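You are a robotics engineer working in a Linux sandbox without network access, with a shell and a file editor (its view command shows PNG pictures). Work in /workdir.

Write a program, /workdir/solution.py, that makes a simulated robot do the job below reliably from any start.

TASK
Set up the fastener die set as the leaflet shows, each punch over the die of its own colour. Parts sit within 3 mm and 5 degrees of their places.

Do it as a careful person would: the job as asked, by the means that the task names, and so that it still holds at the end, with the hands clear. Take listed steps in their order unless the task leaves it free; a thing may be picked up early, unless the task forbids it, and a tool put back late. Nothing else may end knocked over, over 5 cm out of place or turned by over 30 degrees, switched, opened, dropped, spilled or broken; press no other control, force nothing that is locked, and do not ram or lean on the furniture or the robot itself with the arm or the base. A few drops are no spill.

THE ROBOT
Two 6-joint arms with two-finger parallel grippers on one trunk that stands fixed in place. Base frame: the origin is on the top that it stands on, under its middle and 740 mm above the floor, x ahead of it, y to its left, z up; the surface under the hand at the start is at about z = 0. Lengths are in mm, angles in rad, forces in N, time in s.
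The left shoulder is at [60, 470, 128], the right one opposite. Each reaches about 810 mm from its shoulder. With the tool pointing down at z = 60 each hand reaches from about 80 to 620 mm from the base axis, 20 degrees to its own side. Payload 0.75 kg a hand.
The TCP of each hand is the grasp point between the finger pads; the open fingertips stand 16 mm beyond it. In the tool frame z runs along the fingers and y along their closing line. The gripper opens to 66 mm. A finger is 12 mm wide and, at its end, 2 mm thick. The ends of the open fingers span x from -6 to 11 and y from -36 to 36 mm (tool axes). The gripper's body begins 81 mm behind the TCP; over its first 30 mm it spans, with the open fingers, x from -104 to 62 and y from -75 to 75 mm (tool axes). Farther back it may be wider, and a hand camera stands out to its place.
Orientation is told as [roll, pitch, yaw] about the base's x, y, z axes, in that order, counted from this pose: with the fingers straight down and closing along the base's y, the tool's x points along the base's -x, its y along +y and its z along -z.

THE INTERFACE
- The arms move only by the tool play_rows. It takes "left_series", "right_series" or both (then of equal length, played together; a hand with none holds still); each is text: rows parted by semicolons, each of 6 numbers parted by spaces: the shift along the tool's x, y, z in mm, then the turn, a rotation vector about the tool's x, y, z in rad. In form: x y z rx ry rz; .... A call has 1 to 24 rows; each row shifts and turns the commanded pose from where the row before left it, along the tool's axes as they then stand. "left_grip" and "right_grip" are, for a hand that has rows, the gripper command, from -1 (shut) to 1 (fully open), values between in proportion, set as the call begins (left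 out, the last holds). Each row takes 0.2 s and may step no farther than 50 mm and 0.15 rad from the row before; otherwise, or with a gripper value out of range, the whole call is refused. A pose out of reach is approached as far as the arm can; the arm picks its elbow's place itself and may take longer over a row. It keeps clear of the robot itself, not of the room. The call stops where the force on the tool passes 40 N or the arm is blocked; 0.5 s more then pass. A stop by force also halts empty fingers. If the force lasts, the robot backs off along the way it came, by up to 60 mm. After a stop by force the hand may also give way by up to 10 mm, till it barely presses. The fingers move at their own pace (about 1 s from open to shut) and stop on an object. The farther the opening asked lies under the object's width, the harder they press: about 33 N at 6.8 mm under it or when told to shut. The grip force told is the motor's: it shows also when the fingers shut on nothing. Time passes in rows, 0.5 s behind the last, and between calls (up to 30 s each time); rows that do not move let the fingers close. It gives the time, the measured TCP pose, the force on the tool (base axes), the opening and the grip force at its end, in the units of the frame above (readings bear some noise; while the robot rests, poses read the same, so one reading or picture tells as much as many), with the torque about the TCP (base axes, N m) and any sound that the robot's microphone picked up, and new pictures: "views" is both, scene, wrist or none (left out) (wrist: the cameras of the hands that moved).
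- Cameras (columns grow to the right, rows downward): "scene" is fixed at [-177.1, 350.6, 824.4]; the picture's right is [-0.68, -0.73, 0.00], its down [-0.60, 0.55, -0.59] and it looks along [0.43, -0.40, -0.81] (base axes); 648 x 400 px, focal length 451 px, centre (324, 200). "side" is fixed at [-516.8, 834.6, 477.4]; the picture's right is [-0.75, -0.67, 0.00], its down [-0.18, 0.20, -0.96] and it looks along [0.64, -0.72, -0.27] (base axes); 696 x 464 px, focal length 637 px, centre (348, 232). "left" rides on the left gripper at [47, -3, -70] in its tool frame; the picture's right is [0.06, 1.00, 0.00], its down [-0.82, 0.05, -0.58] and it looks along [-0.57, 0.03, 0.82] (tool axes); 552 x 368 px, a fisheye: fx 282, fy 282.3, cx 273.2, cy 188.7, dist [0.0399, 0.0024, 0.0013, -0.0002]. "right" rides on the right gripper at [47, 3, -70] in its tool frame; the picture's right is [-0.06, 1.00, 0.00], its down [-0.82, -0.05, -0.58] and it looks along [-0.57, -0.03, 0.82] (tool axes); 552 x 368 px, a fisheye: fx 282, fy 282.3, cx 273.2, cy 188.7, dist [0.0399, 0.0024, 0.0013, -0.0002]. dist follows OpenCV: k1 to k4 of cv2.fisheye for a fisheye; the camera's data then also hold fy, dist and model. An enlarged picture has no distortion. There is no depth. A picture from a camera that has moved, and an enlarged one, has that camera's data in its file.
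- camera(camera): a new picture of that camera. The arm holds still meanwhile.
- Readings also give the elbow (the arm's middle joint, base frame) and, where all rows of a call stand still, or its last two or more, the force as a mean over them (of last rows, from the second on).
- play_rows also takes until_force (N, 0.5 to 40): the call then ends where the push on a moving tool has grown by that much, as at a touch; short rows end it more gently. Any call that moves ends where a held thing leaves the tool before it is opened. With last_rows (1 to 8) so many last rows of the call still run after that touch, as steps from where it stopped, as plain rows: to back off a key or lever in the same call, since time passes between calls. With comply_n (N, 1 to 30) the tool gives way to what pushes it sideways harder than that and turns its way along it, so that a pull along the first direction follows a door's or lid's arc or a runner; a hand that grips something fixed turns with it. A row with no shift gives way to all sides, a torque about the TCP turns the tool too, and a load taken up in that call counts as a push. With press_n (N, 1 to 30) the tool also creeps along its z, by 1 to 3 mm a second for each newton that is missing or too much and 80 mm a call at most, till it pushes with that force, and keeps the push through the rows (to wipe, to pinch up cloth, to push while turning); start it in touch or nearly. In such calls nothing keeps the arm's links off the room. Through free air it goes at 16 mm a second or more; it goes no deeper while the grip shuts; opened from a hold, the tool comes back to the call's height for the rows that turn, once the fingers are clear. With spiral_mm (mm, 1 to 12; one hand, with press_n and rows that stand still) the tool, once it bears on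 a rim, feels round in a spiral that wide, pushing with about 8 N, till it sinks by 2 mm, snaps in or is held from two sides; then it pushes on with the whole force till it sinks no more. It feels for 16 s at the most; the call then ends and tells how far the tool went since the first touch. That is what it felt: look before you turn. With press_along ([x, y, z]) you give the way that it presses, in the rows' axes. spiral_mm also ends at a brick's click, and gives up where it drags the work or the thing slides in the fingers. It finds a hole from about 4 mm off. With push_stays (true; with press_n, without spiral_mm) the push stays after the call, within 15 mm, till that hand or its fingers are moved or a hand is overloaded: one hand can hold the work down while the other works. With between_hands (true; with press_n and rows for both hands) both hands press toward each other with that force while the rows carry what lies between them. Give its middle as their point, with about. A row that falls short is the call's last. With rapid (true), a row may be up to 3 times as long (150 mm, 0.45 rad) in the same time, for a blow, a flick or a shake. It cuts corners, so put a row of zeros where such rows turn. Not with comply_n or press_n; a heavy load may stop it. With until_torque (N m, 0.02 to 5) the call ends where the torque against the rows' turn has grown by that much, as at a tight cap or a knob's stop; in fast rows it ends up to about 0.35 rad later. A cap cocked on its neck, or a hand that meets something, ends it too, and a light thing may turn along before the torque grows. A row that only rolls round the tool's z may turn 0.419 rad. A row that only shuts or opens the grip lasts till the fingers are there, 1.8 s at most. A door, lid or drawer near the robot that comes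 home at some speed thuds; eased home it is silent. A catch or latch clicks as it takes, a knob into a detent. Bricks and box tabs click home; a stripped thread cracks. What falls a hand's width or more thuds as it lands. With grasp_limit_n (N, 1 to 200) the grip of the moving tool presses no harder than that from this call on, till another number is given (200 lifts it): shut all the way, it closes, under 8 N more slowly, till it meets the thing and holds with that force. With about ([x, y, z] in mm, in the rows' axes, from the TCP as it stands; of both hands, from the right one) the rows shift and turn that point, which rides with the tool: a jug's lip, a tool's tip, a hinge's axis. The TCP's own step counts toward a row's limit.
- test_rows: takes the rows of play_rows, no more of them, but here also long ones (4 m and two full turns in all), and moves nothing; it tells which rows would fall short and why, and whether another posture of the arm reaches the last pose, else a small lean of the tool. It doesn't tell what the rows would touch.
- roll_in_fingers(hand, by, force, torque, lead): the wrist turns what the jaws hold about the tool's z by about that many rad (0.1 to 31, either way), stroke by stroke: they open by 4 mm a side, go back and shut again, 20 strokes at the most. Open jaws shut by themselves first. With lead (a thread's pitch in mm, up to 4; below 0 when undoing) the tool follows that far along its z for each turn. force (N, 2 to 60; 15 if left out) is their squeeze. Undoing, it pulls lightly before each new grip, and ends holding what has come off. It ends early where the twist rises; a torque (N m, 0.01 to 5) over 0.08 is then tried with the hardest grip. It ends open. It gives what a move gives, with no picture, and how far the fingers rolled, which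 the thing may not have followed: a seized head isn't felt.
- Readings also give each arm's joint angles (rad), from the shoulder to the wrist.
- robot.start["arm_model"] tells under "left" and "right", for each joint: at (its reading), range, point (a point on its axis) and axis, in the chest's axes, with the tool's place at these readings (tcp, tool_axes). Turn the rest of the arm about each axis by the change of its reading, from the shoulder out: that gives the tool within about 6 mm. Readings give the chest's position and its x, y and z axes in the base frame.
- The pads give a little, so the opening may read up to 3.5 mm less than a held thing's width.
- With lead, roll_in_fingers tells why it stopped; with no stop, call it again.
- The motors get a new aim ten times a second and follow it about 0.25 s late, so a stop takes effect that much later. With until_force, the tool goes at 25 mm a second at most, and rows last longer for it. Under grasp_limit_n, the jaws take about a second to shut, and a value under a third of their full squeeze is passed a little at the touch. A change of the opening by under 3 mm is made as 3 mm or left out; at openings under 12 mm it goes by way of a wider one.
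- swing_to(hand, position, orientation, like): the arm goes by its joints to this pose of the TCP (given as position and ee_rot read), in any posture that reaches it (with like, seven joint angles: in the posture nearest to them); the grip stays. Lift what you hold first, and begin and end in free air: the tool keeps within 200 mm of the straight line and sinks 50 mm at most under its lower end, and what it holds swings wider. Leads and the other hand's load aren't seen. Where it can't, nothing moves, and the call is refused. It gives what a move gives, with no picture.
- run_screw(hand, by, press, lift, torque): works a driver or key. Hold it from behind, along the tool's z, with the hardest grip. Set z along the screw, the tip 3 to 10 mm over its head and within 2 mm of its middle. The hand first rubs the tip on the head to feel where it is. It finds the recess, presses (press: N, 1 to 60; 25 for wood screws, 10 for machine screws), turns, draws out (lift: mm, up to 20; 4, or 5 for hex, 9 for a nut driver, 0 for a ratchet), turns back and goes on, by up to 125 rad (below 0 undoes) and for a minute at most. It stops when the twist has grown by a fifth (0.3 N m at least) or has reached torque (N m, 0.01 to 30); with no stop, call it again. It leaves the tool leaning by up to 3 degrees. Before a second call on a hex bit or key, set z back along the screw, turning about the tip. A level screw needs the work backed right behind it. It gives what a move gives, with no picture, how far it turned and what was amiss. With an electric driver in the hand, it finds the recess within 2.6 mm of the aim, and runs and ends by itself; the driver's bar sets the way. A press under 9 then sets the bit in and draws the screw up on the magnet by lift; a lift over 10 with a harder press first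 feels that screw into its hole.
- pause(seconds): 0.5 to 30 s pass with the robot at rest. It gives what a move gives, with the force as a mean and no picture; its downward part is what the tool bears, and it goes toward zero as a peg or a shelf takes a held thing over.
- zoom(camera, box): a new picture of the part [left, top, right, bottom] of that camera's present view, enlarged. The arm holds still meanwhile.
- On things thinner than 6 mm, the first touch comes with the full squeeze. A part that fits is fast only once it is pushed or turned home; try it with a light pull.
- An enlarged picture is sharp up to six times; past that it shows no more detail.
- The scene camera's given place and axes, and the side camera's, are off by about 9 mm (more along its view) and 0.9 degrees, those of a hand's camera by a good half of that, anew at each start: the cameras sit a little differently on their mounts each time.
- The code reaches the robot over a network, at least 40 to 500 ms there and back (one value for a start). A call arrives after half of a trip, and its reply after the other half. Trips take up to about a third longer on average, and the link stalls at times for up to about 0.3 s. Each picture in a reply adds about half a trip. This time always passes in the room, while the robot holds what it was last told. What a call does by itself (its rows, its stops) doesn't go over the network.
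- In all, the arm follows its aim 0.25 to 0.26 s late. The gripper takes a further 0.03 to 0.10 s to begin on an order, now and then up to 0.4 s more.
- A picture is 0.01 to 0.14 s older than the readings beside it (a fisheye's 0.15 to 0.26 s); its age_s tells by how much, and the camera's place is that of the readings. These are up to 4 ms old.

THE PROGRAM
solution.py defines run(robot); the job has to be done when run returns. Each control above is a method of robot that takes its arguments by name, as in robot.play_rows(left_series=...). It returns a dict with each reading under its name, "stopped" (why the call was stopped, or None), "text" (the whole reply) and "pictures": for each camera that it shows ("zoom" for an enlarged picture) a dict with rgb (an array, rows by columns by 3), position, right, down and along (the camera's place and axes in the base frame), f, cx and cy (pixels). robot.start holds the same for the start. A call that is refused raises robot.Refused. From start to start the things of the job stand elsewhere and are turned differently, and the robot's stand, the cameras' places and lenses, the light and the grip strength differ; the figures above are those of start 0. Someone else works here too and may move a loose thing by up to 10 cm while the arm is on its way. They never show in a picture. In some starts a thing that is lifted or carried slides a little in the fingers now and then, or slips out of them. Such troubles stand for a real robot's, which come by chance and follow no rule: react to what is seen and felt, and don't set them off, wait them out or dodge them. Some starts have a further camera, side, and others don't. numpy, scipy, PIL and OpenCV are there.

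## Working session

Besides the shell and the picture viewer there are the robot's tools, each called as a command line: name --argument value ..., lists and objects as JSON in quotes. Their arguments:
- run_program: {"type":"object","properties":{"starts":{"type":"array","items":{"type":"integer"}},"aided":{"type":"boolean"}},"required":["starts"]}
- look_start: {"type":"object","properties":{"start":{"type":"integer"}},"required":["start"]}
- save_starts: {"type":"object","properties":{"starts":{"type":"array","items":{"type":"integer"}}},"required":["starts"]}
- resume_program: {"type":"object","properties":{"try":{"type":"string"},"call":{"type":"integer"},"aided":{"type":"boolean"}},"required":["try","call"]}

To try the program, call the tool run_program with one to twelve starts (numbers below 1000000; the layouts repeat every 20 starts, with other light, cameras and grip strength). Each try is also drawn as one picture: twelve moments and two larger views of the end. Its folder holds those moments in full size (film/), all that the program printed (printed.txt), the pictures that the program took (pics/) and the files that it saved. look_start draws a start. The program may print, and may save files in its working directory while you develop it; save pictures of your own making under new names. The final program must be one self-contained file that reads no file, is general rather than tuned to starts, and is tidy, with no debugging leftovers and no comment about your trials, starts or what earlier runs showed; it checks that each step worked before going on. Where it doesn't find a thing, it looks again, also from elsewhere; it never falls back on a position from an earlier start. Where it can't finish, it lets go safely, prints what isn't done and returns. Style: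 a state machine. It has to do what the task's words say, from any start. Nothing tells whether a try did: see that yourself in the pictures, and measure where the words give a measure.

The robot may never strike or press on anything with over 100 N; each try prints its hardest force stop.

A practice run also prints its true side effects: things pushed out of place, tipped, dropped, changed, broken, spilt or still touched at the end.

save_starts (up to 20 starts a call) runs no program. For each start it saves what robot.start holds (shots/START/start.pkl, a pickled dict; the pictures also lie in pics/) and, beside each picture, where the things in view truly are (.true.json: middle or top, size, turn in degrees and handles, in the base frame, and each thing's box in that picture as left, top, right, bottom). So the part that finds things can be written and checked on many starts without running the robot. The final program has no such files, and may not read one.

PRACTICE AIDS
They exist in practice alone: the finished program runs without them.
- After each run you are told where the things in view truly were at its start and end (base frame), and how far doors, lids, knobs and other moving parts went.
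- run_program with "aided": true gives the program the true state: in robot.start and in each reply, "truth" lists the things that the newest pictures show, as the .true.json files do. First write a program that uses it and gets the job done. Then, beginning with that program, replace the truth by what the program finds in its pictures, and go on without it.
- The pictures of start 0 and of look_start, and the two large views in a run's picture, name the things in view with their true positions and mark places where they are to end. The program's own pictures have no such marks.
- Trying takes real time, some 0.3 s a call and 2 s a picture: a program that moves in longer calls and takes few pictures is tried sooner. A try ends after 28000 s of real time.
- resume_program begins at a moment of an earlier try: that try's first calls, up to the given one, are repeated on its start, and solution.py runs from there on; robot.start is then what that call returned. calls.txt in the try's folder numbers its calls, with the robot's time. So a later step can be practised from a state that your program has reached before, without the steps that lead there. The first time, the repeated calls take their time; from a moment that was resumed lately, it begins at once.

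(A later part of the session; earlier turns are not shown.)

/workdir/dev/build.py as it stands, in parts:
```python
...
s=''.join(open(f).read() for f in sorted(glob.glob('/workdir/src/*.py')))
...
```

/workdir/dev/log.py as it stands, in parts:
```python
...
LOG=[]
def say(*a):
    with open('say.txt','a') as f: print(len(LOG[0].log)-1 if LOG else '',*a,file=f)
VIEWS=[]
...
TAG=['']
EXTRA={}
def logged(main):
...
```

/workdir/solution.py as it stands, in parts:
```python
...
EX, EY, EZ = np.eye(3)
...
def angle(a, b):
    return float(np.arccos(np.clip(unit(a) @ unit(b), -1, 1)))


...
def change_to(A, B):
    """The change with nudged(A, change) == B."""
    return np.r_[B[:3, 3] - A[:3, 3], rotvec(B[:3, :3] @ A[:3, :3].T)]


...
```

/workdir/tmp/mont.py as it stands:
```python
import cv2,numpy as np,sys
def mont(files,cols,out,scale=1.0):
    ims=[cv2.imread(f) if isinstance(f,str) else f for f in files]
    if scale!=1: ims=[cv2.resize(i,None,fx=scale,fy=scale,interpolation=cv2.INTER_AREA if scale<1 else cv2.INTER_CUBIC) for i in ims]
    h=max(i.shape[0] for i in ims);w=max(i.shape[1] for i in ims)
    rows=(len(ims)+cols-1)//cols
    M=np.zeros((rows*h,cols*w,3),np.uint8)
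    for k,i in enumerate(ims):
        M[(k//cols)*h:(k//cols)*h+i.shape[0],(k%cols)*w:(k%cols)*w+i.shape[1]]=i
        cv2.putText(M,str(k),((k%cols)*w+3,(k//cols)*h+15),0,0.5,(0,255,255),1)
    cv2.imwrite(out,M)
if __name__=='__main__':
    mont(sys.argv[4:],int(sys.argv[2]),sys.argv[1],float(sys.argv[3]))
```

```bash
cd /workdir && cat src/85_plan.py src/90_job.py
```

```text
# ---------------------------------------------------------------- choosing how to hold and move a part

LIFT = 45.0         # how far the hand rises over a place where it takes or leaves a part
HOVER = 25.0        # how far a part waits over the mouth of its seat
GAPS = (16.0, 10.0, 6.0)        # how much wider than a part the fingers may open


@functools.cache
def holds_of(shape):
    """Poses of the tool in a part's frame: closing along y, and tilted about y by any angle."""
    holds = []
    for roll, tilt in itertools.product(shape.rolls, np.arange(-180, 180, 5) * DEG):
        R = rot(roll * EX) @ rot(tilt * EY) @ TOOL_DOWN
        height = shape.grip_z + shape.grip_shift * np.cos(tilt) + abs(roll) * shape.width / 2
        holds.append(pose(height * EZ - R @ PAD, R))
    return np.array(holds)


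class Grasp:
    """An arm at a part: the part's pose T, the tool's pose in the part's frame, the fingers' opening around it,
    and the straight way up from there."""

    def __init__(self, arm, T, hold, opening, rise):
        self.arm, self.T, self.hold, self.opening = arm, T, hold, opening
        self.up = unit(EZ - T[:3, 1] * T[2, 1])
        self.rise = rise

    def tool(self, height=0.0):
        return shifted(self.T @ self.hold, height * self.up)


class Station:
    """A pose at which a part is taken up or put down, with what each hold costs each arm there."""

    def __init__(self, bench, part, T, rise=LIFT, holds=None, arms=None):
        self.shape, self.T, self.rise = part.shape, T, rise
        self.holds = holds_of(part.shape) if holds is None else holds
        self.costs = {arm: self.weigh(arm, bench.solids(arm, part)) for arm in arms or bench.arms}
        self.least = np.array([costs.min((1, 2)) for costs in self.costs.values()])

    def weigh(self, arm, solids):
        """The cost of each hold, turn of the part and gap: low if upright, roomy and easy on the joints."""
        parts = np.tile(self.T @ self.shape.turns, (len(self.holds), 1, 1))
        tools = np.tile(parts @ np.repeat(self.holds, len(self.shape.turns), 0), (3, 1, 1, 1))
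        across = parts[:, :3, 1]
        tools[..., :3, 3] += np.array([0, 0.4, 1])[:, None, None] * self.rise * unit(EZ - across * across[:, 2:])
        q = arm.joints_for(tools)
        slack, lean = arm.slack(q).min(0), np.arccos(np.clip(-tools[0, :, 2, 2], -1, 1))
        end_on = (unit((tools[0] @ arm.mount)[:, :3, 3] - self.T[:3, 3]) @ self.T[:3, 2]) ** 40     # hard to see a lean
        effort = (0.6 * lean ** 2 + 4 * np.abs(tools[0, :, 2, 1]) + 0.05 / np.maximum(slack + 0.01, 0.01)
                  + 0.3 * end_on * (self.shape is not PLATE) + 0.03 * np.abs(q[0, :, 3:6:2]).sum(1))
        costs = np.full((len(parts), len(GAPS)), np.inf)
        left = np.nonzero((slack > 0.02) & (lean < 1.35) & (np.abs(across[:, 2]) < 0.55)
                          & (np.abs(q[2] - q[0]).max(1) < 0.8))[0]
        left = left[~arm.folds_onto_itself(q[0, left]) & ~arm.folds_onto_itself(q[2, left])]
        for k, gap in reversed(list(enumerate(GAPS))):
            if len(left):
                room = np.min([clearances(solids, arm.balls(level[left], self.shape.width + gap, False)) for level in q], 0)
                crowding = (3 / np.maximum(room.clip(None, 15) + 0.5, 0.1) - 3 / 15.5)
                costs[left, k] = np.where(room.min(1) > 0.3, effort[left] + 0.25 * k ** 2 + norm(crowding), np.inf)
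                left = left[room.min(1) > 0.3]
        return costs.reshape(len(self.holds), -1, len(GAPS))

    def grasp(self, arm, hold):
        turn, gap = np.unravel_index(self.costs[arm][hold].argmin(), self.costs[arm].shape[1:])
        return Grasp(arm, self.T @ self.shape.turns[turn], self.holds[hold], self.shape.width + GAPS[gap], self.rise)


def seat_station(bench, part, holds=None, arms=None):
    return Station(bench, part, bench.base @ part.seat, part.depth + HOVER, holds, arms)


def table_stations(bench, part, near, upright, holds=None, arms=None):
    """Stations at free places of the table, spread out from a point; the part stands there or lies."""
    places = bench.bare[distance_to(bench.things(part) + TRUNK, bench.bare) > (110 if part.shape is PLATE else 55)]
    reach = np.array([norm(places - arm.shoulder * [1, 1, 0]) for arm in arms or bench.arms])
    order = np.argsort(norm(places - near) + reach.max(0))
    chosen = []
    for place in places[order[((reach > 230) & (reach < 560)).any(0)[order]]]:
        if len(chosen) < 6 and all(norm(place - other) > 90 for other in chosen):
            chosen.append(place)
    if part.shape is PLATE:
        poses = [pose(place + 7 * EZ, rot(yaw * DEG * EZ)) for place in chosen for yaw in (0, 45, 90, 135)]
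    else:
        axes = [EZ] + ([] if upright else [heading(yaw * DEG) for yaw in range(0, 360, 60)])
        poses = [resting(part.shape, place, axis) for place in chosen for axis in axes]
    return [Station(bench, part, T, LIFT, holds, arms) for T in poses]


def first_move(starts, stops, goals):
    """The cheapest chain of up to three moves from one of the starts by way of stops to one of the goals:
    its cost, and the grasp and the station with which its first move begins and ends."""
    onward = {goal: 0.0 for goal in goals}
    for _ in range(2):
        onward.update({stop: min(3 + (stop.least + other.least).min() + cost for other, cost in onward.items())
                       for stop in stops})
    cost, start, end = min((((start.least + end.least).min() + onward[end], start, end) for start in starts for end in onward),
                           key=lambda chain: chain[0], default=(np.inf, None, None))
    if not np.isfinite(cost):
        return np.inf, None, None
    arm, hold = np.unravel_index((start.least + end.least).argmin(), start.least.shape)
    return cost, start.grasp(list(start.costs)[arm], hold), end


def pick_stations(bench, part):
    ways = [part.T, upended(part.T)] if part.shape.reversible else [part.T]
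    return [Station(bench, part, T) for T in ways if T[2, 2] > -0.5 or len(ways) == 1]


def plan_seating(bench, part):
    """The first move toward a part's seat, (grasp, station), where no station stands for the seat itself.
    The part goes by way of the table if it has to be turned over or to change hands."""
    starts, seat = pick_stations(bench, part), seat_station(bench, part)
    cost, grasp, end = first_move(starts, [], [seat])
    if cost > 6 and np.isfinite(seat.least.min() + min(start.least.min() for start in starts)):
        upright = max(start.T[2, 2] for start in starts) > 0.9
        cost, grasp, end = first_move(starts, table_stations(bench, part, bench.base[:3, 3], upright), [seat])
    return grasp, None if end is seat else end


def plan_clearing(bench, part):
    """A move that takes a part out of the way, to a place from where it is easy to seat."""
    starts, seat = pick_stations(bench, part), seat_station(bench, part)
    stops = table_stations(bench, part, bench.base[:3, 3], max(start.T[2, 2] for start in starts) > 0.9)
    moves = [(first_move(starts, [], [stop]), min((stop.least + seat.least).min(), 9)) for stop in stops]
    return min(moves, key=lambda move: move[0][0] + move[1])[0][1:] if moves else (None, None)


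# ---------------------------------------------------------------- the job, as a state machine

State = enum.Enum("State", "START FIND_BASE CALIBRATE SURVEY FIND_PARTS CHOOSE APPROACH GRASP CARRY INSERT "
                           "SET_DOWN RELEASE VERIFY RECOVER FINISH DONE")
MOST_SETBACKS = 30
MOST_MOVES = 40


class Job:
    """Each state has a method of its name, which does that step, checks it and returns the next state.
    A step that did not work raises Trouble and leads to RECOVER."""

    def __init__(self, robot):
        self.driver = Driver(robot)
        self.bench = Bench(self.driver)
        self.views = []         # the latest wide views of the table
        self.lost_at = None     # where to search first for a part that has gone
        self.part = None        # the part that is being moved
        self.take = self.leave = None       # the grasps at which it is taken up and put down
        self.stop = None        # the station on the table that it goes to, or None for its seat
        self.held = None        # its pose in the tool's frame while it is in the hand
        self.verified = 0       # how many parts were seated at the last check of the whole set
        self.setbacks = self.moves = self.searches = self.tries = 0

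    def run(self):
        state = State.START
        while state is not State.DONE:
            try:
                state = getattr(self, state.name.lower())()
            except Trouble as trouble:
                print(f"{state.name}: {trouble}")
                self.setbacks += 1
                state = State.RECOVER if self.setbacks < MOST_SETBACKS else State.FINISH

    # -------- getting to know the table

    def start(self):
        for arm in self.driver.arms:
            self.driver.anchor(arm)
        return State.FIND_BASE

    def find_base(self):
        for _ in range(3):
            self.bench.find_base()
            if self.bench.base is not None:
                return State.CALIBRATE
        print("The die base was not found.")
        return State.FINISH

    def calibrate(self):
        """Done from high up at first, and from closer by once the leaflet's place is known."""
        bench = self.bench
        for arm in sorted(bench.arms, key=lambda arm: arm is not bench.working):
            bench.calibrate(arm, 5 if bench.leaflet is None else 8)
            if len(bench.calibration.sightings[arm]) < 3:
                raise Trouble(f"the {arm.name} hand's camera has not seen the base well enough")
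        for view in self.views:
            view.T = view.arm.tool_at(view.q) @ view.arm.mount
        return State.SURVEY if bench.leaflet is None else State.FIND_PARTS

    def survey(self):
        bench, first = self.bench, self.bench.leaflet is None
        around, self.lost_at = self.lost_at, None
        self.views = bench.survey(around)
        if around is None:
            self.searches += 1
            bench.map_table(self.views)
            for part in bench.parts:
                if not part.seated:
                    part.T = None
        return State.CALIBRATE if first else State.FIND_PARTS

    def find_parts(self):
        views, self.views = self.views, []
        self.bench.find_parts(views)
        if all(part.T is not None for part in self.bench.parts):
            self.searches = 0
            return State.CHOOSE
        return State.SURVEY if self.searches < 3 else State.CHOOSE

    # -------- moving one part

    def choose(self):
        """The next part of the leaflet's steps, or before it one that is in the way."""
        bench = self.bench
        due = next((part for part in bench.parts if not part.seated), None)
        if (due is None or due.shape is PLATE) and self.verified < sum(part.seated for part in bench.parts):
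            return State.VERIFY
        self.moves += 1
        if due is None or due.T is None or self.moves > MOST_MOVES:
            return State.FINISH
        loose = [part for part in bench.parts if not part.seated and part.T is not None and part is not due]
        hindering = [part for part in loose if WORK_ZONE.moved(bench.base).distance(part.T[:3, 3]) < 4]
        if not hindering:
            self.part, (self.take, self.stop) = due, plan_seating(bench, due)
            if self.take is not None:
                return State.APPROACH
            nearness = lambda part: distance_to(part.solids(), np.array([due.T, bench.base @ due.seat])[:, :3, 3]).min()
            hindering = sorted((part for part in loose if nearness(part) < 80), key=nearness)
        for part in hindering:
            self.part, (self.take, self.stop) = part, plan_clearing(bench, part)
            if self.take is not None:
                return State.APPROACH
        print(f"There is no way to bring the {due.name} to its seat.")
        return State.FINISH

    def approach(self):
        bench, part, take = self.bench, self.part, self.take
        bench.go(take.arm, take.arm.joints_for(take.tool(take.rise)), take.opening)
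        fit = bench.sight(part, take.T, 2.5, 0.05)
        if fit.support < 0.55:
            raise Trouble(f"the {part.name} is not where it was")
        part.T = take.T = fit.T
        return State.GRASP

    def grasp(self):
        driver, part, take, arm = self.driver, self.part, self.take, self.take.arm
        driver.straight(arm, take.tool(24), 7)
        driver.settle(arm, take.tool(24), 0.12 * (take.opening - part.shape.width), 3)
        driver.straight(arm, take.tool(), 4)
        driver.settle(arm, take.tool(), 1.0, 1.2)
        if norm(change_to(arm.tool, take.tool())[:3]) > 3:
            raise Trouble(f"the fingers did not get around the {part.name}")
        self.held, self.tries = inv(arm.tool) @ take.T, 0
        driver.grip(arm, 0)
        if not self.holding():
            self.held = None
            raise Trouble(f"the fingers did not close on the {part.name}")
        part.T, arm.load = None, part.solids(self.held)
        driver.straight(arm, shifted(arm.tool, take.rise * take.up), 6)
        return State.CARRY

    def holding(self):
        return self.held is not None and -5 < self.take.arm.opening - self.part.shape.width < 3

    def look_in_hand(self):
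        """Bring the held part's pose up to date; tell whether it has slid."""
        arm, before = self.take.arm, self.held
        for shift, turn in ((1.5, 0.05), (5, 0.25), (8, 0.6)):
            if not self.holding():
                raise Trouble(f"the {self.part.name} has slipped out of the fingers")
            fit = self.bench.sight(self.part, arm.tool @ before, shift, turn)
            if fit.support > 0.6:
                self.held = inv(arm.tool) @ fit.T
                arm.load = self.part.solids(self.held)
                return norm(change_to(before, self.held) * np.repeat([1, 40], 3)) > 3
        raise Trouble(f"the {self.part.name} cannot be made out in the fingers")

    def carry(self):
        """Bring the part over its place, by the hold that the hand turns out to have."""
        bench, part, arm = self.bench, self.part, self.take.arm
        self.look_in_hand()
        how = dict(holds=inv(self.held)[None], arms=[arm])
        station = seat_station(bench, part, **how) if self.stop is None else Station(bench, part, self.stop.T, **how)
        if self.tries > 3 or not np.isfinite(station.least.min()):
            stations = table_stations(bench, part, arm.tool[:3, 3], False, **how)
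            station = self.stop = min(stations, key=lambda other: other.least.min() - other.T[2, 2], default=None)
            if station is None or not np.isfinite(station.least.min()):
                raise Trouble(f"there is no place to put the {part.name} down")
        self.leave = station.grasp(arm, 0)
        bench.go(arm, arm.joints_for(self.leave.tool(self.leave.rise)))
        if self.look_in_hand():
            return State.CARRY
        return State.INSERT if self.stop is None else State.SET_DOWN

    def aim_at(self, T):
        """Have the grasp at the goal put the part at T, turned about its axis as it is held now."""
        now = self.take.arm.tool @ self.held
        if self.part.shape is PLATE:
            self.leave.T = T if T[:3, 0] @ now[:3, 0] > 0 else half_turned(T)
        else:
            self.leave.T = pose(T[:3, 3], turn_onto(now[:3, 2], T[:3, 2]) @ now[:3, :3])
        self.leave.hold = inv(self.held)

    def insert(self):
        driver, part, leave, arm = self.driver, self.part, self.leave, self.take.arm
        driver.straight(arm, leave.tool(part.depth + 8), 5)
        self.aim_at(self.bench.sight_seat(part))
        self.look_in_hand()
        self.aim_at(leave.T)
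        driver.settle(arm, leave.tool(part.depth + 3), 0.5, 1.3)
        for height in [*np.arange(part.depth - 6, 3, -14), -1]:
            driver.straight(arm, leave.tool(height), 2, free=False)
            if change_to(leave.tool(height), arm.tool)[2] > 3.5:
                raise Trouble(f"the {part.name} did not slide into its seat")
        return State.RELEASE

    def set_down(self):
        driver, leave, arm = self.driver, self.leave, self.take.arm
        self.aim_at(self.stop.T)
        driver.straight(arm, leave.tool(6), 7)
        driver.settle(arm, leave.tool(5), 1.2, 1.5)
        driver.straight(arm, leave.tool(-1), 1.5, free=False)
        if change_to(leave.tool(), arm.tool)[2] > 3.5:
            raise Trouble(f"the {self.part.name} did not get down to the table")
        return State.RELEASE

    def release(self):
        part, leave, arm = self.part, self.leave, self.take.arm
        self.held, arm.load = None, []
        self.driver.grip(arm, leave.opening)
        self.driver.straight(arm, leave.tool(leave.rise), 6)
        fit = self.bench.sight(part, leave.T, 1.5, 0.04)
        if fit.support < 0.55:
            raise Trouble(f"the {part.name} did not stay where it was put")
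        part.T, part.seated = fit.T, self.stop is None and part.matches(fit.T, leave.T)
        self.part = None
        return State.CHOOSE

    # -------- checking, recovering and ending

    def verify(self):
        """Look over all that is seated, before the plate covers it and at the end."""
        astray = self.bench.astray()
        self.verified = sum(part.seated for part in self.bench.parts) - len(astray)
        for part in astray:
            print(f"The {part.name} is not in its seat any more.")
            part.T, part.seated, self.lost_at = None, False, self.bench.base[:3, 3]
        return State.SURVEY if astray else State.CHOOSE

    def recover(self):
        bench, arm = self.bench, self.bench.working
        self.driver.call("pause", seconds=0.5)
        self.tries += 1
        if self.part is not None and not self.holding():
            self.lost_at = arm.tool[:3, 3]
            self.driver.grip(arm, max(arm.opening, self.part.shape.width + GAPS[-1]))
            self.part.T, self.part, self.held, arm.load = None, None, None, []
        if arm.tool[2, 3] < 150:
            self.driver.straight(arm, shifted(arm.tool, min(150 - arm.tool[2, 3], 90) * EZ), 6, free=False)
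        if self.held is not None:
            return State.CARRY
        return State.FIND_BASE if bench.base is None else State.CALIBRATE if bench.leaflet is None else State.SURVEY

    def finish(self):
        try:
            for arm in sorted(self.bench.arms, key=lambda arm: arm is not self.bench.working):
                self.bench.park(arm)
        except Trouble as trouble:
            print(f"FINISH: {trouble}")
        undone = [part.name for part in self.bench.parts if not part.seated]
        print("Not in place: " + ", ".join(undone) + "." if undone else "The die set is set up.")
        return State.DONE


def run(robot):
    Job(robot).run()
```

```bash
cd /workdir && cat dev/log.py dev/dl.py dev/fake.py dev/build.py tmp/t.py; ls runs
```

```text
import pickle,time,traceback
np.set_printoptions(precision=2,suppress=True,linewidth=200)
class Logged:
    def __init__(s,r):
        s.r=r; s.start=r.start; s.Refused=r.Refused; s.log=[('start',{},s.strip(r.start))]; s.truth={}; s.note(r.start)
    def note(s,r):
        for t in r.get('truth') or []: s.truth[t['name']]=t
    def strip(s,r):
        d=dict(r); d['pictures']={k:{a:b for a,b in v.items() if a!='rgb'} for k,v in (r.get('pictures') or {}).items()}; return d
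    def __getattr__(s,name):
        def f(**k):
            t=time.time(); r=getattr(s.r,name)(**k); d=s.strip(r); d['wall']=time.time()-t; d['cpu']=time.process_time(); s.log.append((name,k,d)); s.note(r); return r
        return f
LOG=[]
def say(*a):
    with open('say.txt','a') as f: print(len(LOG[0].log)-1 if LOG else '',*a,file=f)
VIEWS=[]
_look=Bench.look
def _look2(self,points):
    v=_look(self,points); arm=v.arm; VIEWS.append(dict(arm=arm.name,q=v.q,T=v.T.copy(),opening=arm.opening,hidden=cv2.imencode('.png',v.hidden)[1],call=len(LOG[0].log)-1,tag=TAG[0])); v.index=len(VIEWS)-1; return v
Bench.look=_look2
cv2.setNumThreads(1)
_learn=Bench.learn
def _learn2(self,view,fit):
    say('learn',view.arm.name,view.T[:3,3].round(),'sup %.2f seen %.2f'%(fit.support,fit.seen),change_to(self.base,fit.T)*[1,1,1,57,57,57]); _learn(self,view,fit)
    EXTRA['cal']=(self.calibration.x.copy(),self.base.copy())
Bench.learn=_learn2
TAG=['']
EXTRA={}
def logged(main):
    def run(robot):
        r=Logged(robot); LOG.append(r)
        try: main(r)
        except Exception: print(traceback.format_exc()[-1200:])
        finally:
            pickle.dump(r.log,open('log.pkl','wb')); pickle.dump((VIEWS,EXTRA),open('views.pkl','wb'))
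    return run
import glob,json,pickle,sys,os,time
for _f in sorted(glob.glob('/workdir/src/*.py')): exec(compile(open(_f).read(),_f,'exec'))
sys.path.insert(0,'/workdir/tmp')
from mont import mont
np.set_printoptions(precision=2,suppress=True,linewidth=170)
def loadpic(fn):
    d=json.load(open(fn.replace('.png','.json'))); d['rgb']=cv2.imread(fn)[:,:,::-1]; return d
def zooms(run):
    """(file, last readings, kwargs) for each zoom in an explib log"""
    L=pickle.load(open(run+'/log.pkl','rb')); fs=sorted(glob.glob(run+'/pics/*_zoom.png'),key=lambda f:int(os.path.basename(f).split('_')[0])); out=[]; last=None
    for n,k,d in L:
        if 'left_position' in d: last=d
        if n=='zoom': out.append((fs[len(out)],last,k))
    return out
def draw(view,model,T,im=None,col=(0,0,255),k=1):
    if im is None: im=cv2.resize(view.rgb[:,:,::-1],None,fx=k,fy=k,interpolation=cv2.INTER_CUBIC)
    for u in project_edges(view,model,T)[1]:
        if abs(u).max()<5000: cv2.circle(im,tuple((((u+.5)*k-.5)*16).round().astype(int).tolist()),16,col,-1,cv2.LINE_AA,4)
    return im
def shapefit(make,params,data,iters=6,spread=[10,10,10,.05,.05,.05],widths=(2,1.5,1.2,1,1,1,1,1,1,1,1,1)):
    """make(params)->model(eye)->(edges,visible mask); data: [[view,T]]"""
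    names=list(params)
    for it in range(iters):
        H=np.eye(len(names))*0.5; g=np.zeros(len(names)); sup=[]
        m=make(params)
        def vis(eye):
            e,k=m(eye); return e[k]
        for d in data:
            v=d[0]; f=refine(v,vis,d[1],spread,2); d[1]=T=f.T; sup.append(f.support)
            eye=apply(inv(T),v.T[:3,3]); e,k=m(eye)
            P,uv,n=project_edges(v,vis,T)
            Js=np.array([((v.project(apply(T,make({**params,a:params[a]+.01})(eye)[0][k,:3]))-uv)*n).sum(1)/.01 for a in names]).T
            S=np.diag(spread) if np.ndim(spread)==1 else spread
            Jp=np.array([((v.project(apply(nudged(T,c*1e-3),e[k,:3]))-uv)*n).sum(1)/1e-3 for c in S.T]).T
            o,s=v.edges_across(uv,n,6); near=s*np.exp(-.5*(o/widths[it])**2); t=near.sum(1); aim=(near*o).sum(1)/(t+1e-9); w=t/(t+.15)
            A=Jp.T@(Jp*w[:,None])+np.eye(Jp.shape[1]); C=Js.T@(Jp*w[:,None]); Ai=np.linalg.inv(A)
            H+=Js.T@(Js*w[:,None])-C@Ai@C.T; g+=Js.T@(w*aim)-C@Ai@(Jp.T@(w*aim))
        st=np.linalg.solve(H,g); params={a:float(params[a]+x) for a,x in zip(names,st)}
    print(np.mean(sup).round(3),{a:round(x,2) for a,x in params.items()})
    return params
def aims(run,name):
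    """per call: index, control, aims of rows, q after"""
    L=pickle.load(open(run+'/log.pkl','rb')); st=L[0][2]; a=Arm(name,st); out=[]; C=None
    for i,(n,k,d) in enumerate(L):
        if 'left_position' not in d: continue
        a.update(d); A=[]
        if n=='swing_to' and k['hand']==name: C=pose(k['position'],Rotation.from_euler('xyz',k['orientation']).as_matrix()@TOOL_DOWN); A=[a.read_joints(C)]
        elif n=='play_rows' and name+'_series' in k:
            for r in k[name+'_series'].split(';'):
                r=np.array(r.split(),float); C=C@pose(r[:3],rot(r[3:])); A.append(a.read_joints(C))
        elif C is not None: A=[a.read_joints(C)]
        if A: out.append((i,n,np.array(A),a.q.copy(),d))
    return a,out
def truth(s):
    out=[]
    for f in glob.glob(f'/workdir/shots/{s%20}/pics/*.true.json'):
        for t in json.load(open(f))['things']:
            if not any(o['name']==t['name'] and norm(np.array(o['centre'])-t['centre'])<3 for o in out): out.append(t)
    return out
def load(run,tag=None):
    """bench with a dummy driver + its views (as recorded)"""
    L=pickle.load(open(run+'/log.pkl','rb')); V,E=pickle.load(open(run+'/views.pkl','rb'))
    class R: start=L[0][2]
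    d=Driver(R); b=Bench(d); fs=sorted(glob.glob(run+'/pics/*_zoom.png'),key=lambda f:int(os.path.basename(f).split('_')[0])); out=[]
    for i,(f,m) in enumerate(zip(fs,V)):
        if tag is not None and not (i in tag if not isinstance(tag,str) else m['tag'].startswith(tag)): continue
        a=d.arms[m['arm']=='right']; v=View(loadpic(f),m['T']); v.arm=a; v.q=m['q']; v.index=i; v.tag=m['tag']; v.meta=m
        if 'hidden' in m: v.hidden=cv2.imdecode(m['hidden'],0)
        else:
            for h in finger_hulls(m['opening']): v.hide(apply(a.tool_at(v.q),h),.05*v.f)
            for s in b.robot_solids(a)+a.moving_solids(v.q)[:1]: v.hide(s.hull())
        out.append(v)
    return b,out,E
def bgr(v):
    im=v.rgb[:,:,::-1].copy(); im[cv2.morphologyEx(v.hidden,cv2.MORPH_GRADIENT,np.ones((2,2),np.uint8))>0]=(255,0,255); return im
def rtruth(run,last=False):
    """things seen during an aided run (first or last sighting)"""
    L=pickle.load(open(run+'/log.pkl','rb')); out=[]
    for n,k,d in (L[::-1] if last else L):
        for t in d.get('truth') or []:
            same=[o for o in out if o['name']==t['name']]
            if not same or t['name'] in('die spring','leaflet') and len(same)<2 and norm(np.array(same[0]['centre'])-t['centre'])>15: out.append(t)
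    return out
def loadcal(run,tag=None):
    b,V,E=load(run,tag); x,b.base=E['cal']
    for a,e in zip(b.arms,x[3:].reshape(2,-1)): a.correct(e*ARM_SPREAD)
    return b,V,E
def planrgb(V,z=0):
    tot=np.zeros(PLAN.shape,np.float32); c=np.zeros(PLAN.shape[:2]+(1,),np.float32)
    for v in V:
        uv=v.project(PLAN+z*EZ); s=v.shows(uv)[...,None]; tot+=sample(v.rgb,uv)[...,::-1]*s; c+=s
    return (tot/np.maximum(c,1)).astype(np.uint8)
def planpx(p): return tuple(int(round(x)) for x in (np.array(p[:2])-PLAN[0,0,:2])/PLAN_CELL)
def closeups(r):
    b,V,E=loadcal(r,'spot')
    for v in V:
        for so in LEAFLET.solids: v.hide(so.moved(E['leaflet']).hull(),5) if apply(inv(E['leaflet']@BOARD),v.T[:3,3])[1]>0 else 0
    return b,[[v for v in V if v.tag=='spot%02d'%k] for k in range(len(E['spots']))],E
def nm(t): return t['name'][:2]+t['name'].split()[1][:2]
class Fake:
    """kinematic stand-in for dry runs (grey pictures)"""
    class Refused(Exception): pass
    def __init__(s,n):
        s.start=pickle.load(open(f'/workdir/shots/{n%20}/start.pkl','rb')); s.a={h:Arm(h,s.start) for h in('left','right')}; s.T={h:a.reading(s.start) for h,a in s.a.items()}; s.o=dict(left=66.,right=66.); s.t=0; s.n=0; s.z=0; s.trace=[]
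    def reply(s):
        s.n+=1; s.t+=.7
        r=dict(stopped=None,text='',t=s.t,pictures={})
        for h,T in s.T.items():
            r.update({h+'_position':T[:3,3].tolist(),h+'_ee_rot':Rotation.from_matrix(T[:3,:3]@TOOL_DOWN).as_euler('xyz'),h+'_joint angles':np.insert(s.a[h].read_joints(T),2,0),h+'_opening':s.o[h],h+'_force':[0,0,0],h+'_grip_force':0})
        return r
    def swing_to(s,hand,position,orientation,like=None): s.T[hand]=pose(position,Rotation.from_euler('xyz',orientation).as_matrix()@TOOL_DOWN); return s.reply()
    def pause(s,seconds): return s.reply()
    def play_rows(s,**k):
        for h in s.T:
            if h+'_grip' in k: s.o[h]=33*(1+k[h+'_grip'])
            if h+'_series' in k:
                for r in k[h+'_series'].split(';'):
                    r=np.array(r.split(),float); assert norm(r[:3])<=50 and norm(r[3:])<=.15,r
                    s.T[h]=s.T[h]@pose(r[:3],rot(r[3:])); s.t+=.2; s.trace.append((h,s.T[h]))
        return s.reply()
    def zoom(s,camera,box):
        s.z+=1; C=s.T[camera]@s.a[camera].read_mount
        return dict(pictures=dict(zoom=dict(rgb=np.full((552,552,3),100,np.uint8),position=C[:3,3],right=C[:3,0],down=C[:3,1],along=C[:3,2],f=400,cx=276,cy=276)))
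import glob,sys
s=''.join(open(f).read() for f in sorted(glob.glob('/workdir/src/*.py')))
for f in sys.argv[1:]: s+='\n'+open(f).read()
open('/workdir/solution.py','w').write(s.rstrip()+'\n')
compile(s,'solution.py','exec')
exec(open('dev/dl.py').read())
def setup(r):
    b,V,E=loadcal(r,'survey'); b.map_table(V); tr=rtruth(r); pl=find_plate(V).T; off=pl[:3,3]-[t for t in tr if t['name']=='punch plate'][0]['centre']; off[2]=0
    sp=[t for t in tr if t['name']=='die spring']
    for p in b.parts:
        t=sp.pop() if p.shape is SPRING else [t for t in tr if t['name']==p.name][0]
        p.T=pl if p.shape is PLATE else pose(off+t['centre'],rot(t['yaw']*DEG*EZ)@rot(t['tilt']*DEG*EX))
    for pr in HOLDER,REST:
        t=[t for t in tr if t['name']==pr.name][0]; b.wood[pr]=pose((off+t['centre'])*[1,1,0],rot(t['yaw']*DEG*EZ))
    return b
for r in sys.argv[1:]:
    b=setup('runs/'+r); o=[]; t0=time.time()
    for p in b.parts:
        for k in range(4):
            h=[x for x in b.parts if not x.seated and x is not p and WORK_ZONE.moved(b.base).distance(x.T[:3,3])<4]
            x=h[0] if h else p; g,e=(plan_clearing if h else plan_seating)(b,x)
            if g is None: o.append(x.name+' NONE'); p.T=b.base@p.seat; break
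            c=(min(s.least.min() for s in pick_stations(b,x)),(e or seat_station(b,x)).least.min())
            o.append('%s%s:%s%d/%d(%.1f,%.1f)%s'%(x.name[:2],x.name.split()[1][:2],g.arm.name[0].upper(),np.degrees(np.arctan2(-g.hold[0,2],-g.hold[2,2])).round(),g.opening-x.shape.width,*c,'' if e is None else '>%d,%d,%d'%tuple(e.T[:3,3])))
            x.T=b.base@x.seat if e is None else e.T
            if e is None: break
        p.seated=True
    print(r[-3:],*o,round(time.time()-t0))
002_start8
003_start0
004_start0
004_start20
004_start40
005_start0
006_start0
006_start20
007_start20
008_start20
008_start40
009_start102
009_start108
009_start110
009_start111
009_start113
009_start115
010_start202
010_start203
010_start205
010_start208
010_start211
010_start213
010_start215
010_start217
011_start222
011_start226
011_start228
011_start230
011_start231
011_start232
011_start233
011_start234
011_start235
011_start239
```

```bash
cd /workdir && cat > dev/e9.py <<'EOF'
def _d(c): return (np.asarray(c)*[1,1,1,57.3,57.3,57.3]).round(1)
def _wrap(cls,name,after,before=None):
    f=getattr(cls,name)
    def g(self,*a,**k):
        if before: before(self,*a,**k)
        r=f(self,*a,**k); after(r,self,*a,**k); return r
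    setattr(cls,name,g)
def _t():
    return next(d['t'] for n,k,d in LOG[0].log[::-1] if 't' in d)
def _snap(job):
    b=job.bench
    EXTRA.setdefault('snaps',[]).append(dict(call=len(LOG[0].log)-1,state=TAG[0],x=None if b.calibration is None else b.calibration.x.copy(),base=b.base,leaflet=b.leaflet,wood={p.name:T for p,T in b.wood.items()},beyond=[(s.T,s.half) for s in b.beyond],bare=b.bare,
        parts=[(p.T,p.seated) for p in b.parts],part=job.part and job.part.name,held=job.held,q=[a.q.copy() for a in b.arms],working=b.working.name))
for _s in State:
    if _s is not State.DONE:
        def _b(self,_s=_s):
            TAG[0]=_s.name.lower(); _snap(self); say('==',_s.name,self.part.name if self.part else '','t=%d cpu=%d'%(_t(),time.process_time()))
        _wrap(Job,_s.name.lower(),lambda *a:None,_b)
_wrap(Bench,'sight',lambda r,s,part,T,*a,**k:say('  sight',part.name,'v%d'%(len(VIEWS)-1),'sup %.2f seen %.2f'%(r.support,r.seen),_d(change_to(T,r.T))))
_wrap(Bench,'sight_seat',lambda r,s,part,*a,**k:say('  seat','v%d'%(len(VIEWS)-1),_d(change_to(s.base@part.seat,r))))
_wrap(Bench,'find_parts',lambda r,s,*a,**k:say('  found',*['%s %s %d'%(p.name,p.T[:3,3].round(),57.3*angle(p.T[:3,2],EZ)) if p.T is not None else p.name+' MISSING' for p in s.parts if not p.seated],[p.name for p in s.wood]))
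_wrap(Driver,'settle',lambda r,s,arm,T,*a,**k:say('  settle',_d(change_to(T,arm.tool)),'F',arm.force))
_wrap(Driver,'straight',lambda r,s,arm,T,*a,**k:say('  straight z=%.1f'%T[2,3],_d(change_to(T,arm.tool)),'F',arm.force))
_wrap(Driver,'grip',lambda r,s,arm,o,*a,**k:say('  grip',o,arm.opening))
def _ch(r,job):
    if r is State.APPROACH:
        g=job.take; say('  plan',job.part.name,g.arm.name,'beta %d'%np.degrees(np.arctan2(-g.hold[0,2],-g.hold[2,2])),'open',g.opening,'stop',None if job.stop is None else job.stop.T[:3,3].round())
_wrap(Job,'choose',_ch)
_print=print
def print(*a,**k):
    _print(*a,**k)
    if 'file' not in k: say('!!',*a)
run=logged(run)
EOF
python dev/build.py dev/log.py dev/e9.py && wc -l solution.py
```

```text
1901 solution.py
```

run_program --starts '[300,303]' --aided true

```text
start 300: the program ran to its end; ended at 964 s after 670 calls; force stops 0; side effects: die spring is still touched; picture: runs/012_start300/film.png
truly, at the start (base frame, mm): snap die middle [342.0, 115.0, 12.0], turned -156.0 degrees; snap punch middle [165.0, -182.0, 19.0], turned -144.0 degrees; eyelet die middle [223.0, 204.0, 12.0], turned -29.0 degrees; eyelet punch middle [180.0, -82.0, 19.0], turned 115.0 degrees; rivet die middle [135.0, 195.0, 12.0], turned 144.0 degrees; rivet punch middle [302.0, -43.0, 19.0], turned -101.0 degrees; die spring middle [429.0, -23.0, 20.0], turned -78.0 degrees; die spring middle [375.0, 33.0, 20.0], turned -158.0 degrees; punch plate middle [290.0, -374.0, 7.0], turned 4.0 degrees; punch holder middle [350.0, -240.0, 17.0], turned -90.0 degrees; plate rest middle [250.0, -270.0, 6.0], turned -90.0 degrees; leaflet middle [579.0, -61.0, 133.0], turned -86.0 degrees
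truly, at the end (base frame, mm): snap die middle [260.0, 24.0, 24.0], turned -27.0 degrees; snap punch middle [165.0, -182.0, 19.0], turned -144.0 degrees; eyelet die middle [260.0, -10.0, 24.0], turned -40.0 degrees; eyelet punch middle [180.0, -82.0, 19.0], turned 115.0 degrees; rivet die middle [260.0, -44.0, 24.0], turned 123.0 degrees; rivet punch middle [302.0, -43.0, 19.0], turned -101.0 degrees; die spring middle [303.0, -465.0, 310.0], turned -177.0 degrees; die spring middle [260.0, 58.0, 42.0], turned -164.0 degrees; punch plate middle [290.0, -374.0, 7.0], turned 4.0 degrees; plate rest middle [250.0, -270.0, 6.0], turned -90.0 degrees; punch holder middle [350.0, -240.0, 17.0], turned -90.0 degrees
CARRY: the right spring cannot be made out in the fingers
CARRY: the right spring cannot be made out in the fingers
CARRY: the right spring cannot be made out in the fingers
CARRY: the right spring cannot be made out in the fingers
CARRY: the right spring cannot be made out in the fingers
CARRY: the right spring cannot be made out in the fingers
CARRY: the right spring cannot be made out in the fingers
RELEASE: the right spring did not stay where it was put
APPROACH: the right spring is not where it was
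INSERT: the right spring cannot be made out in the fingers
CARRY: the right spring cannot be made out in the fingers
CARRY: the right spring cannot be made out in the fingers
INSERT: the right spring cannot be made out in the fingers
INSERT: the right spring did not slide into its seat
INSERT: the right spring did not slide into its seat
INSERT: the right spring did not slide into its seat
INSERT: the right spring did not slide into its seat
CARRY: the right spring cannot be made out in the fingers
CARRY: the right spring cannot be made out in the fingers
CARRY: the right spring cannot be made out in the fingers
CARRY: the right spring cannot be made out in the fingers
CARRY: the right spring cannot be made out in the fingers
CARRY: the right spring cannot be made out in the fingers
CARRY: the right spring cannot be made out in the fingers
CARRY: the right spring cannot be made out in the fingers
CARRY: the right spring cannot be made out in the fingers
CARRY: the right spring cannot be made out in the fingers
CARRY: the right spring cannot be made out in the fingers
CARRY: the right spring cannot be made out in the fingers
CARRY: the right spring cannot be made out in the fingers
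Not in place: right spring, punch plate, snap punch, eyelet punch, rivet punch.

start 303: the program ran to its end; ended at 879 s after 505 calls; force stops 1, the hardest at 52 N; side effects: none; picture: runs/012_start303/film.png
truly, at the start (base frame, mm): snap die middle [212.0, -54.0, 12.0], turned 151.0 degrees; snap punch middle [320.0, -307.0, 19.0], turned -157.0 degrees; eyelet die middle [79.0, -105.0, 12.0], turned -115.0 degrees; eyelet punch middle [203.0, -119.0, 19.0], turned 78.0 degrees; rivet die middle [132.0, -126.0, 12.0], turned -102.0 degrees; rivet punch middle [281.0, -241.0, 19.0], turned 63.0 degrees; die spring middle [41.0, 93.0, 20.0], turned 11.0 degrees; die spring middle [109.0, -58.0, 20.0], turned -21.0 degrees; punch plate middle [397.0, -242.0, 7.0], turned -43.0 degrees; punch holder middle [417.0, -346.0, 17.0], turned -45.0 degrees; plate rest middle [368.0, -438.0, 6.0], turned -45.0 degrees; leaflet middle [456.0, -59.0, 133.0], turned -47.0 degrees
truly, at the end (base frame, mm): snap die middle [167.0, -223.0, 24.0], turned -152.0 degrees; snap punch middle [167.0, -223.0, 72.0], turned 167.0 degrees; eyelet die middle [191.0, -248.0, 24.0], turned 140.0 degrees; eyelet punch middle [191.0, -247.0, 72.0], turned -8.0 degrees; rivet die middle [215.0, -271.0, 24.0], turned -69.0 degrees; rivet punch middle [215.0, -271.0, 72.0], turned 152.0 degrees; die spring middle [143.0, -199.0, 42.0], turned 84.0 degrees; die spring middle [239.0, -295.0, 42.0], turned -111.0 degrees; punch plate middle [191.0, -247.0, 69.0], turned -45.0 degrees; plate rest middle [368.0, -438.0, 6.0], turned -45.0 degrees; punch holder middle [417.0, -346.0, 17.0], turned -45.0 degrees
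CARRY: the right arm was stopped: stopped in row 5 (right hand): the force on the tool passed its limit at 52 N (the readings are from after the stop); the commanded pose is now the measured one
The die set is set up.
```

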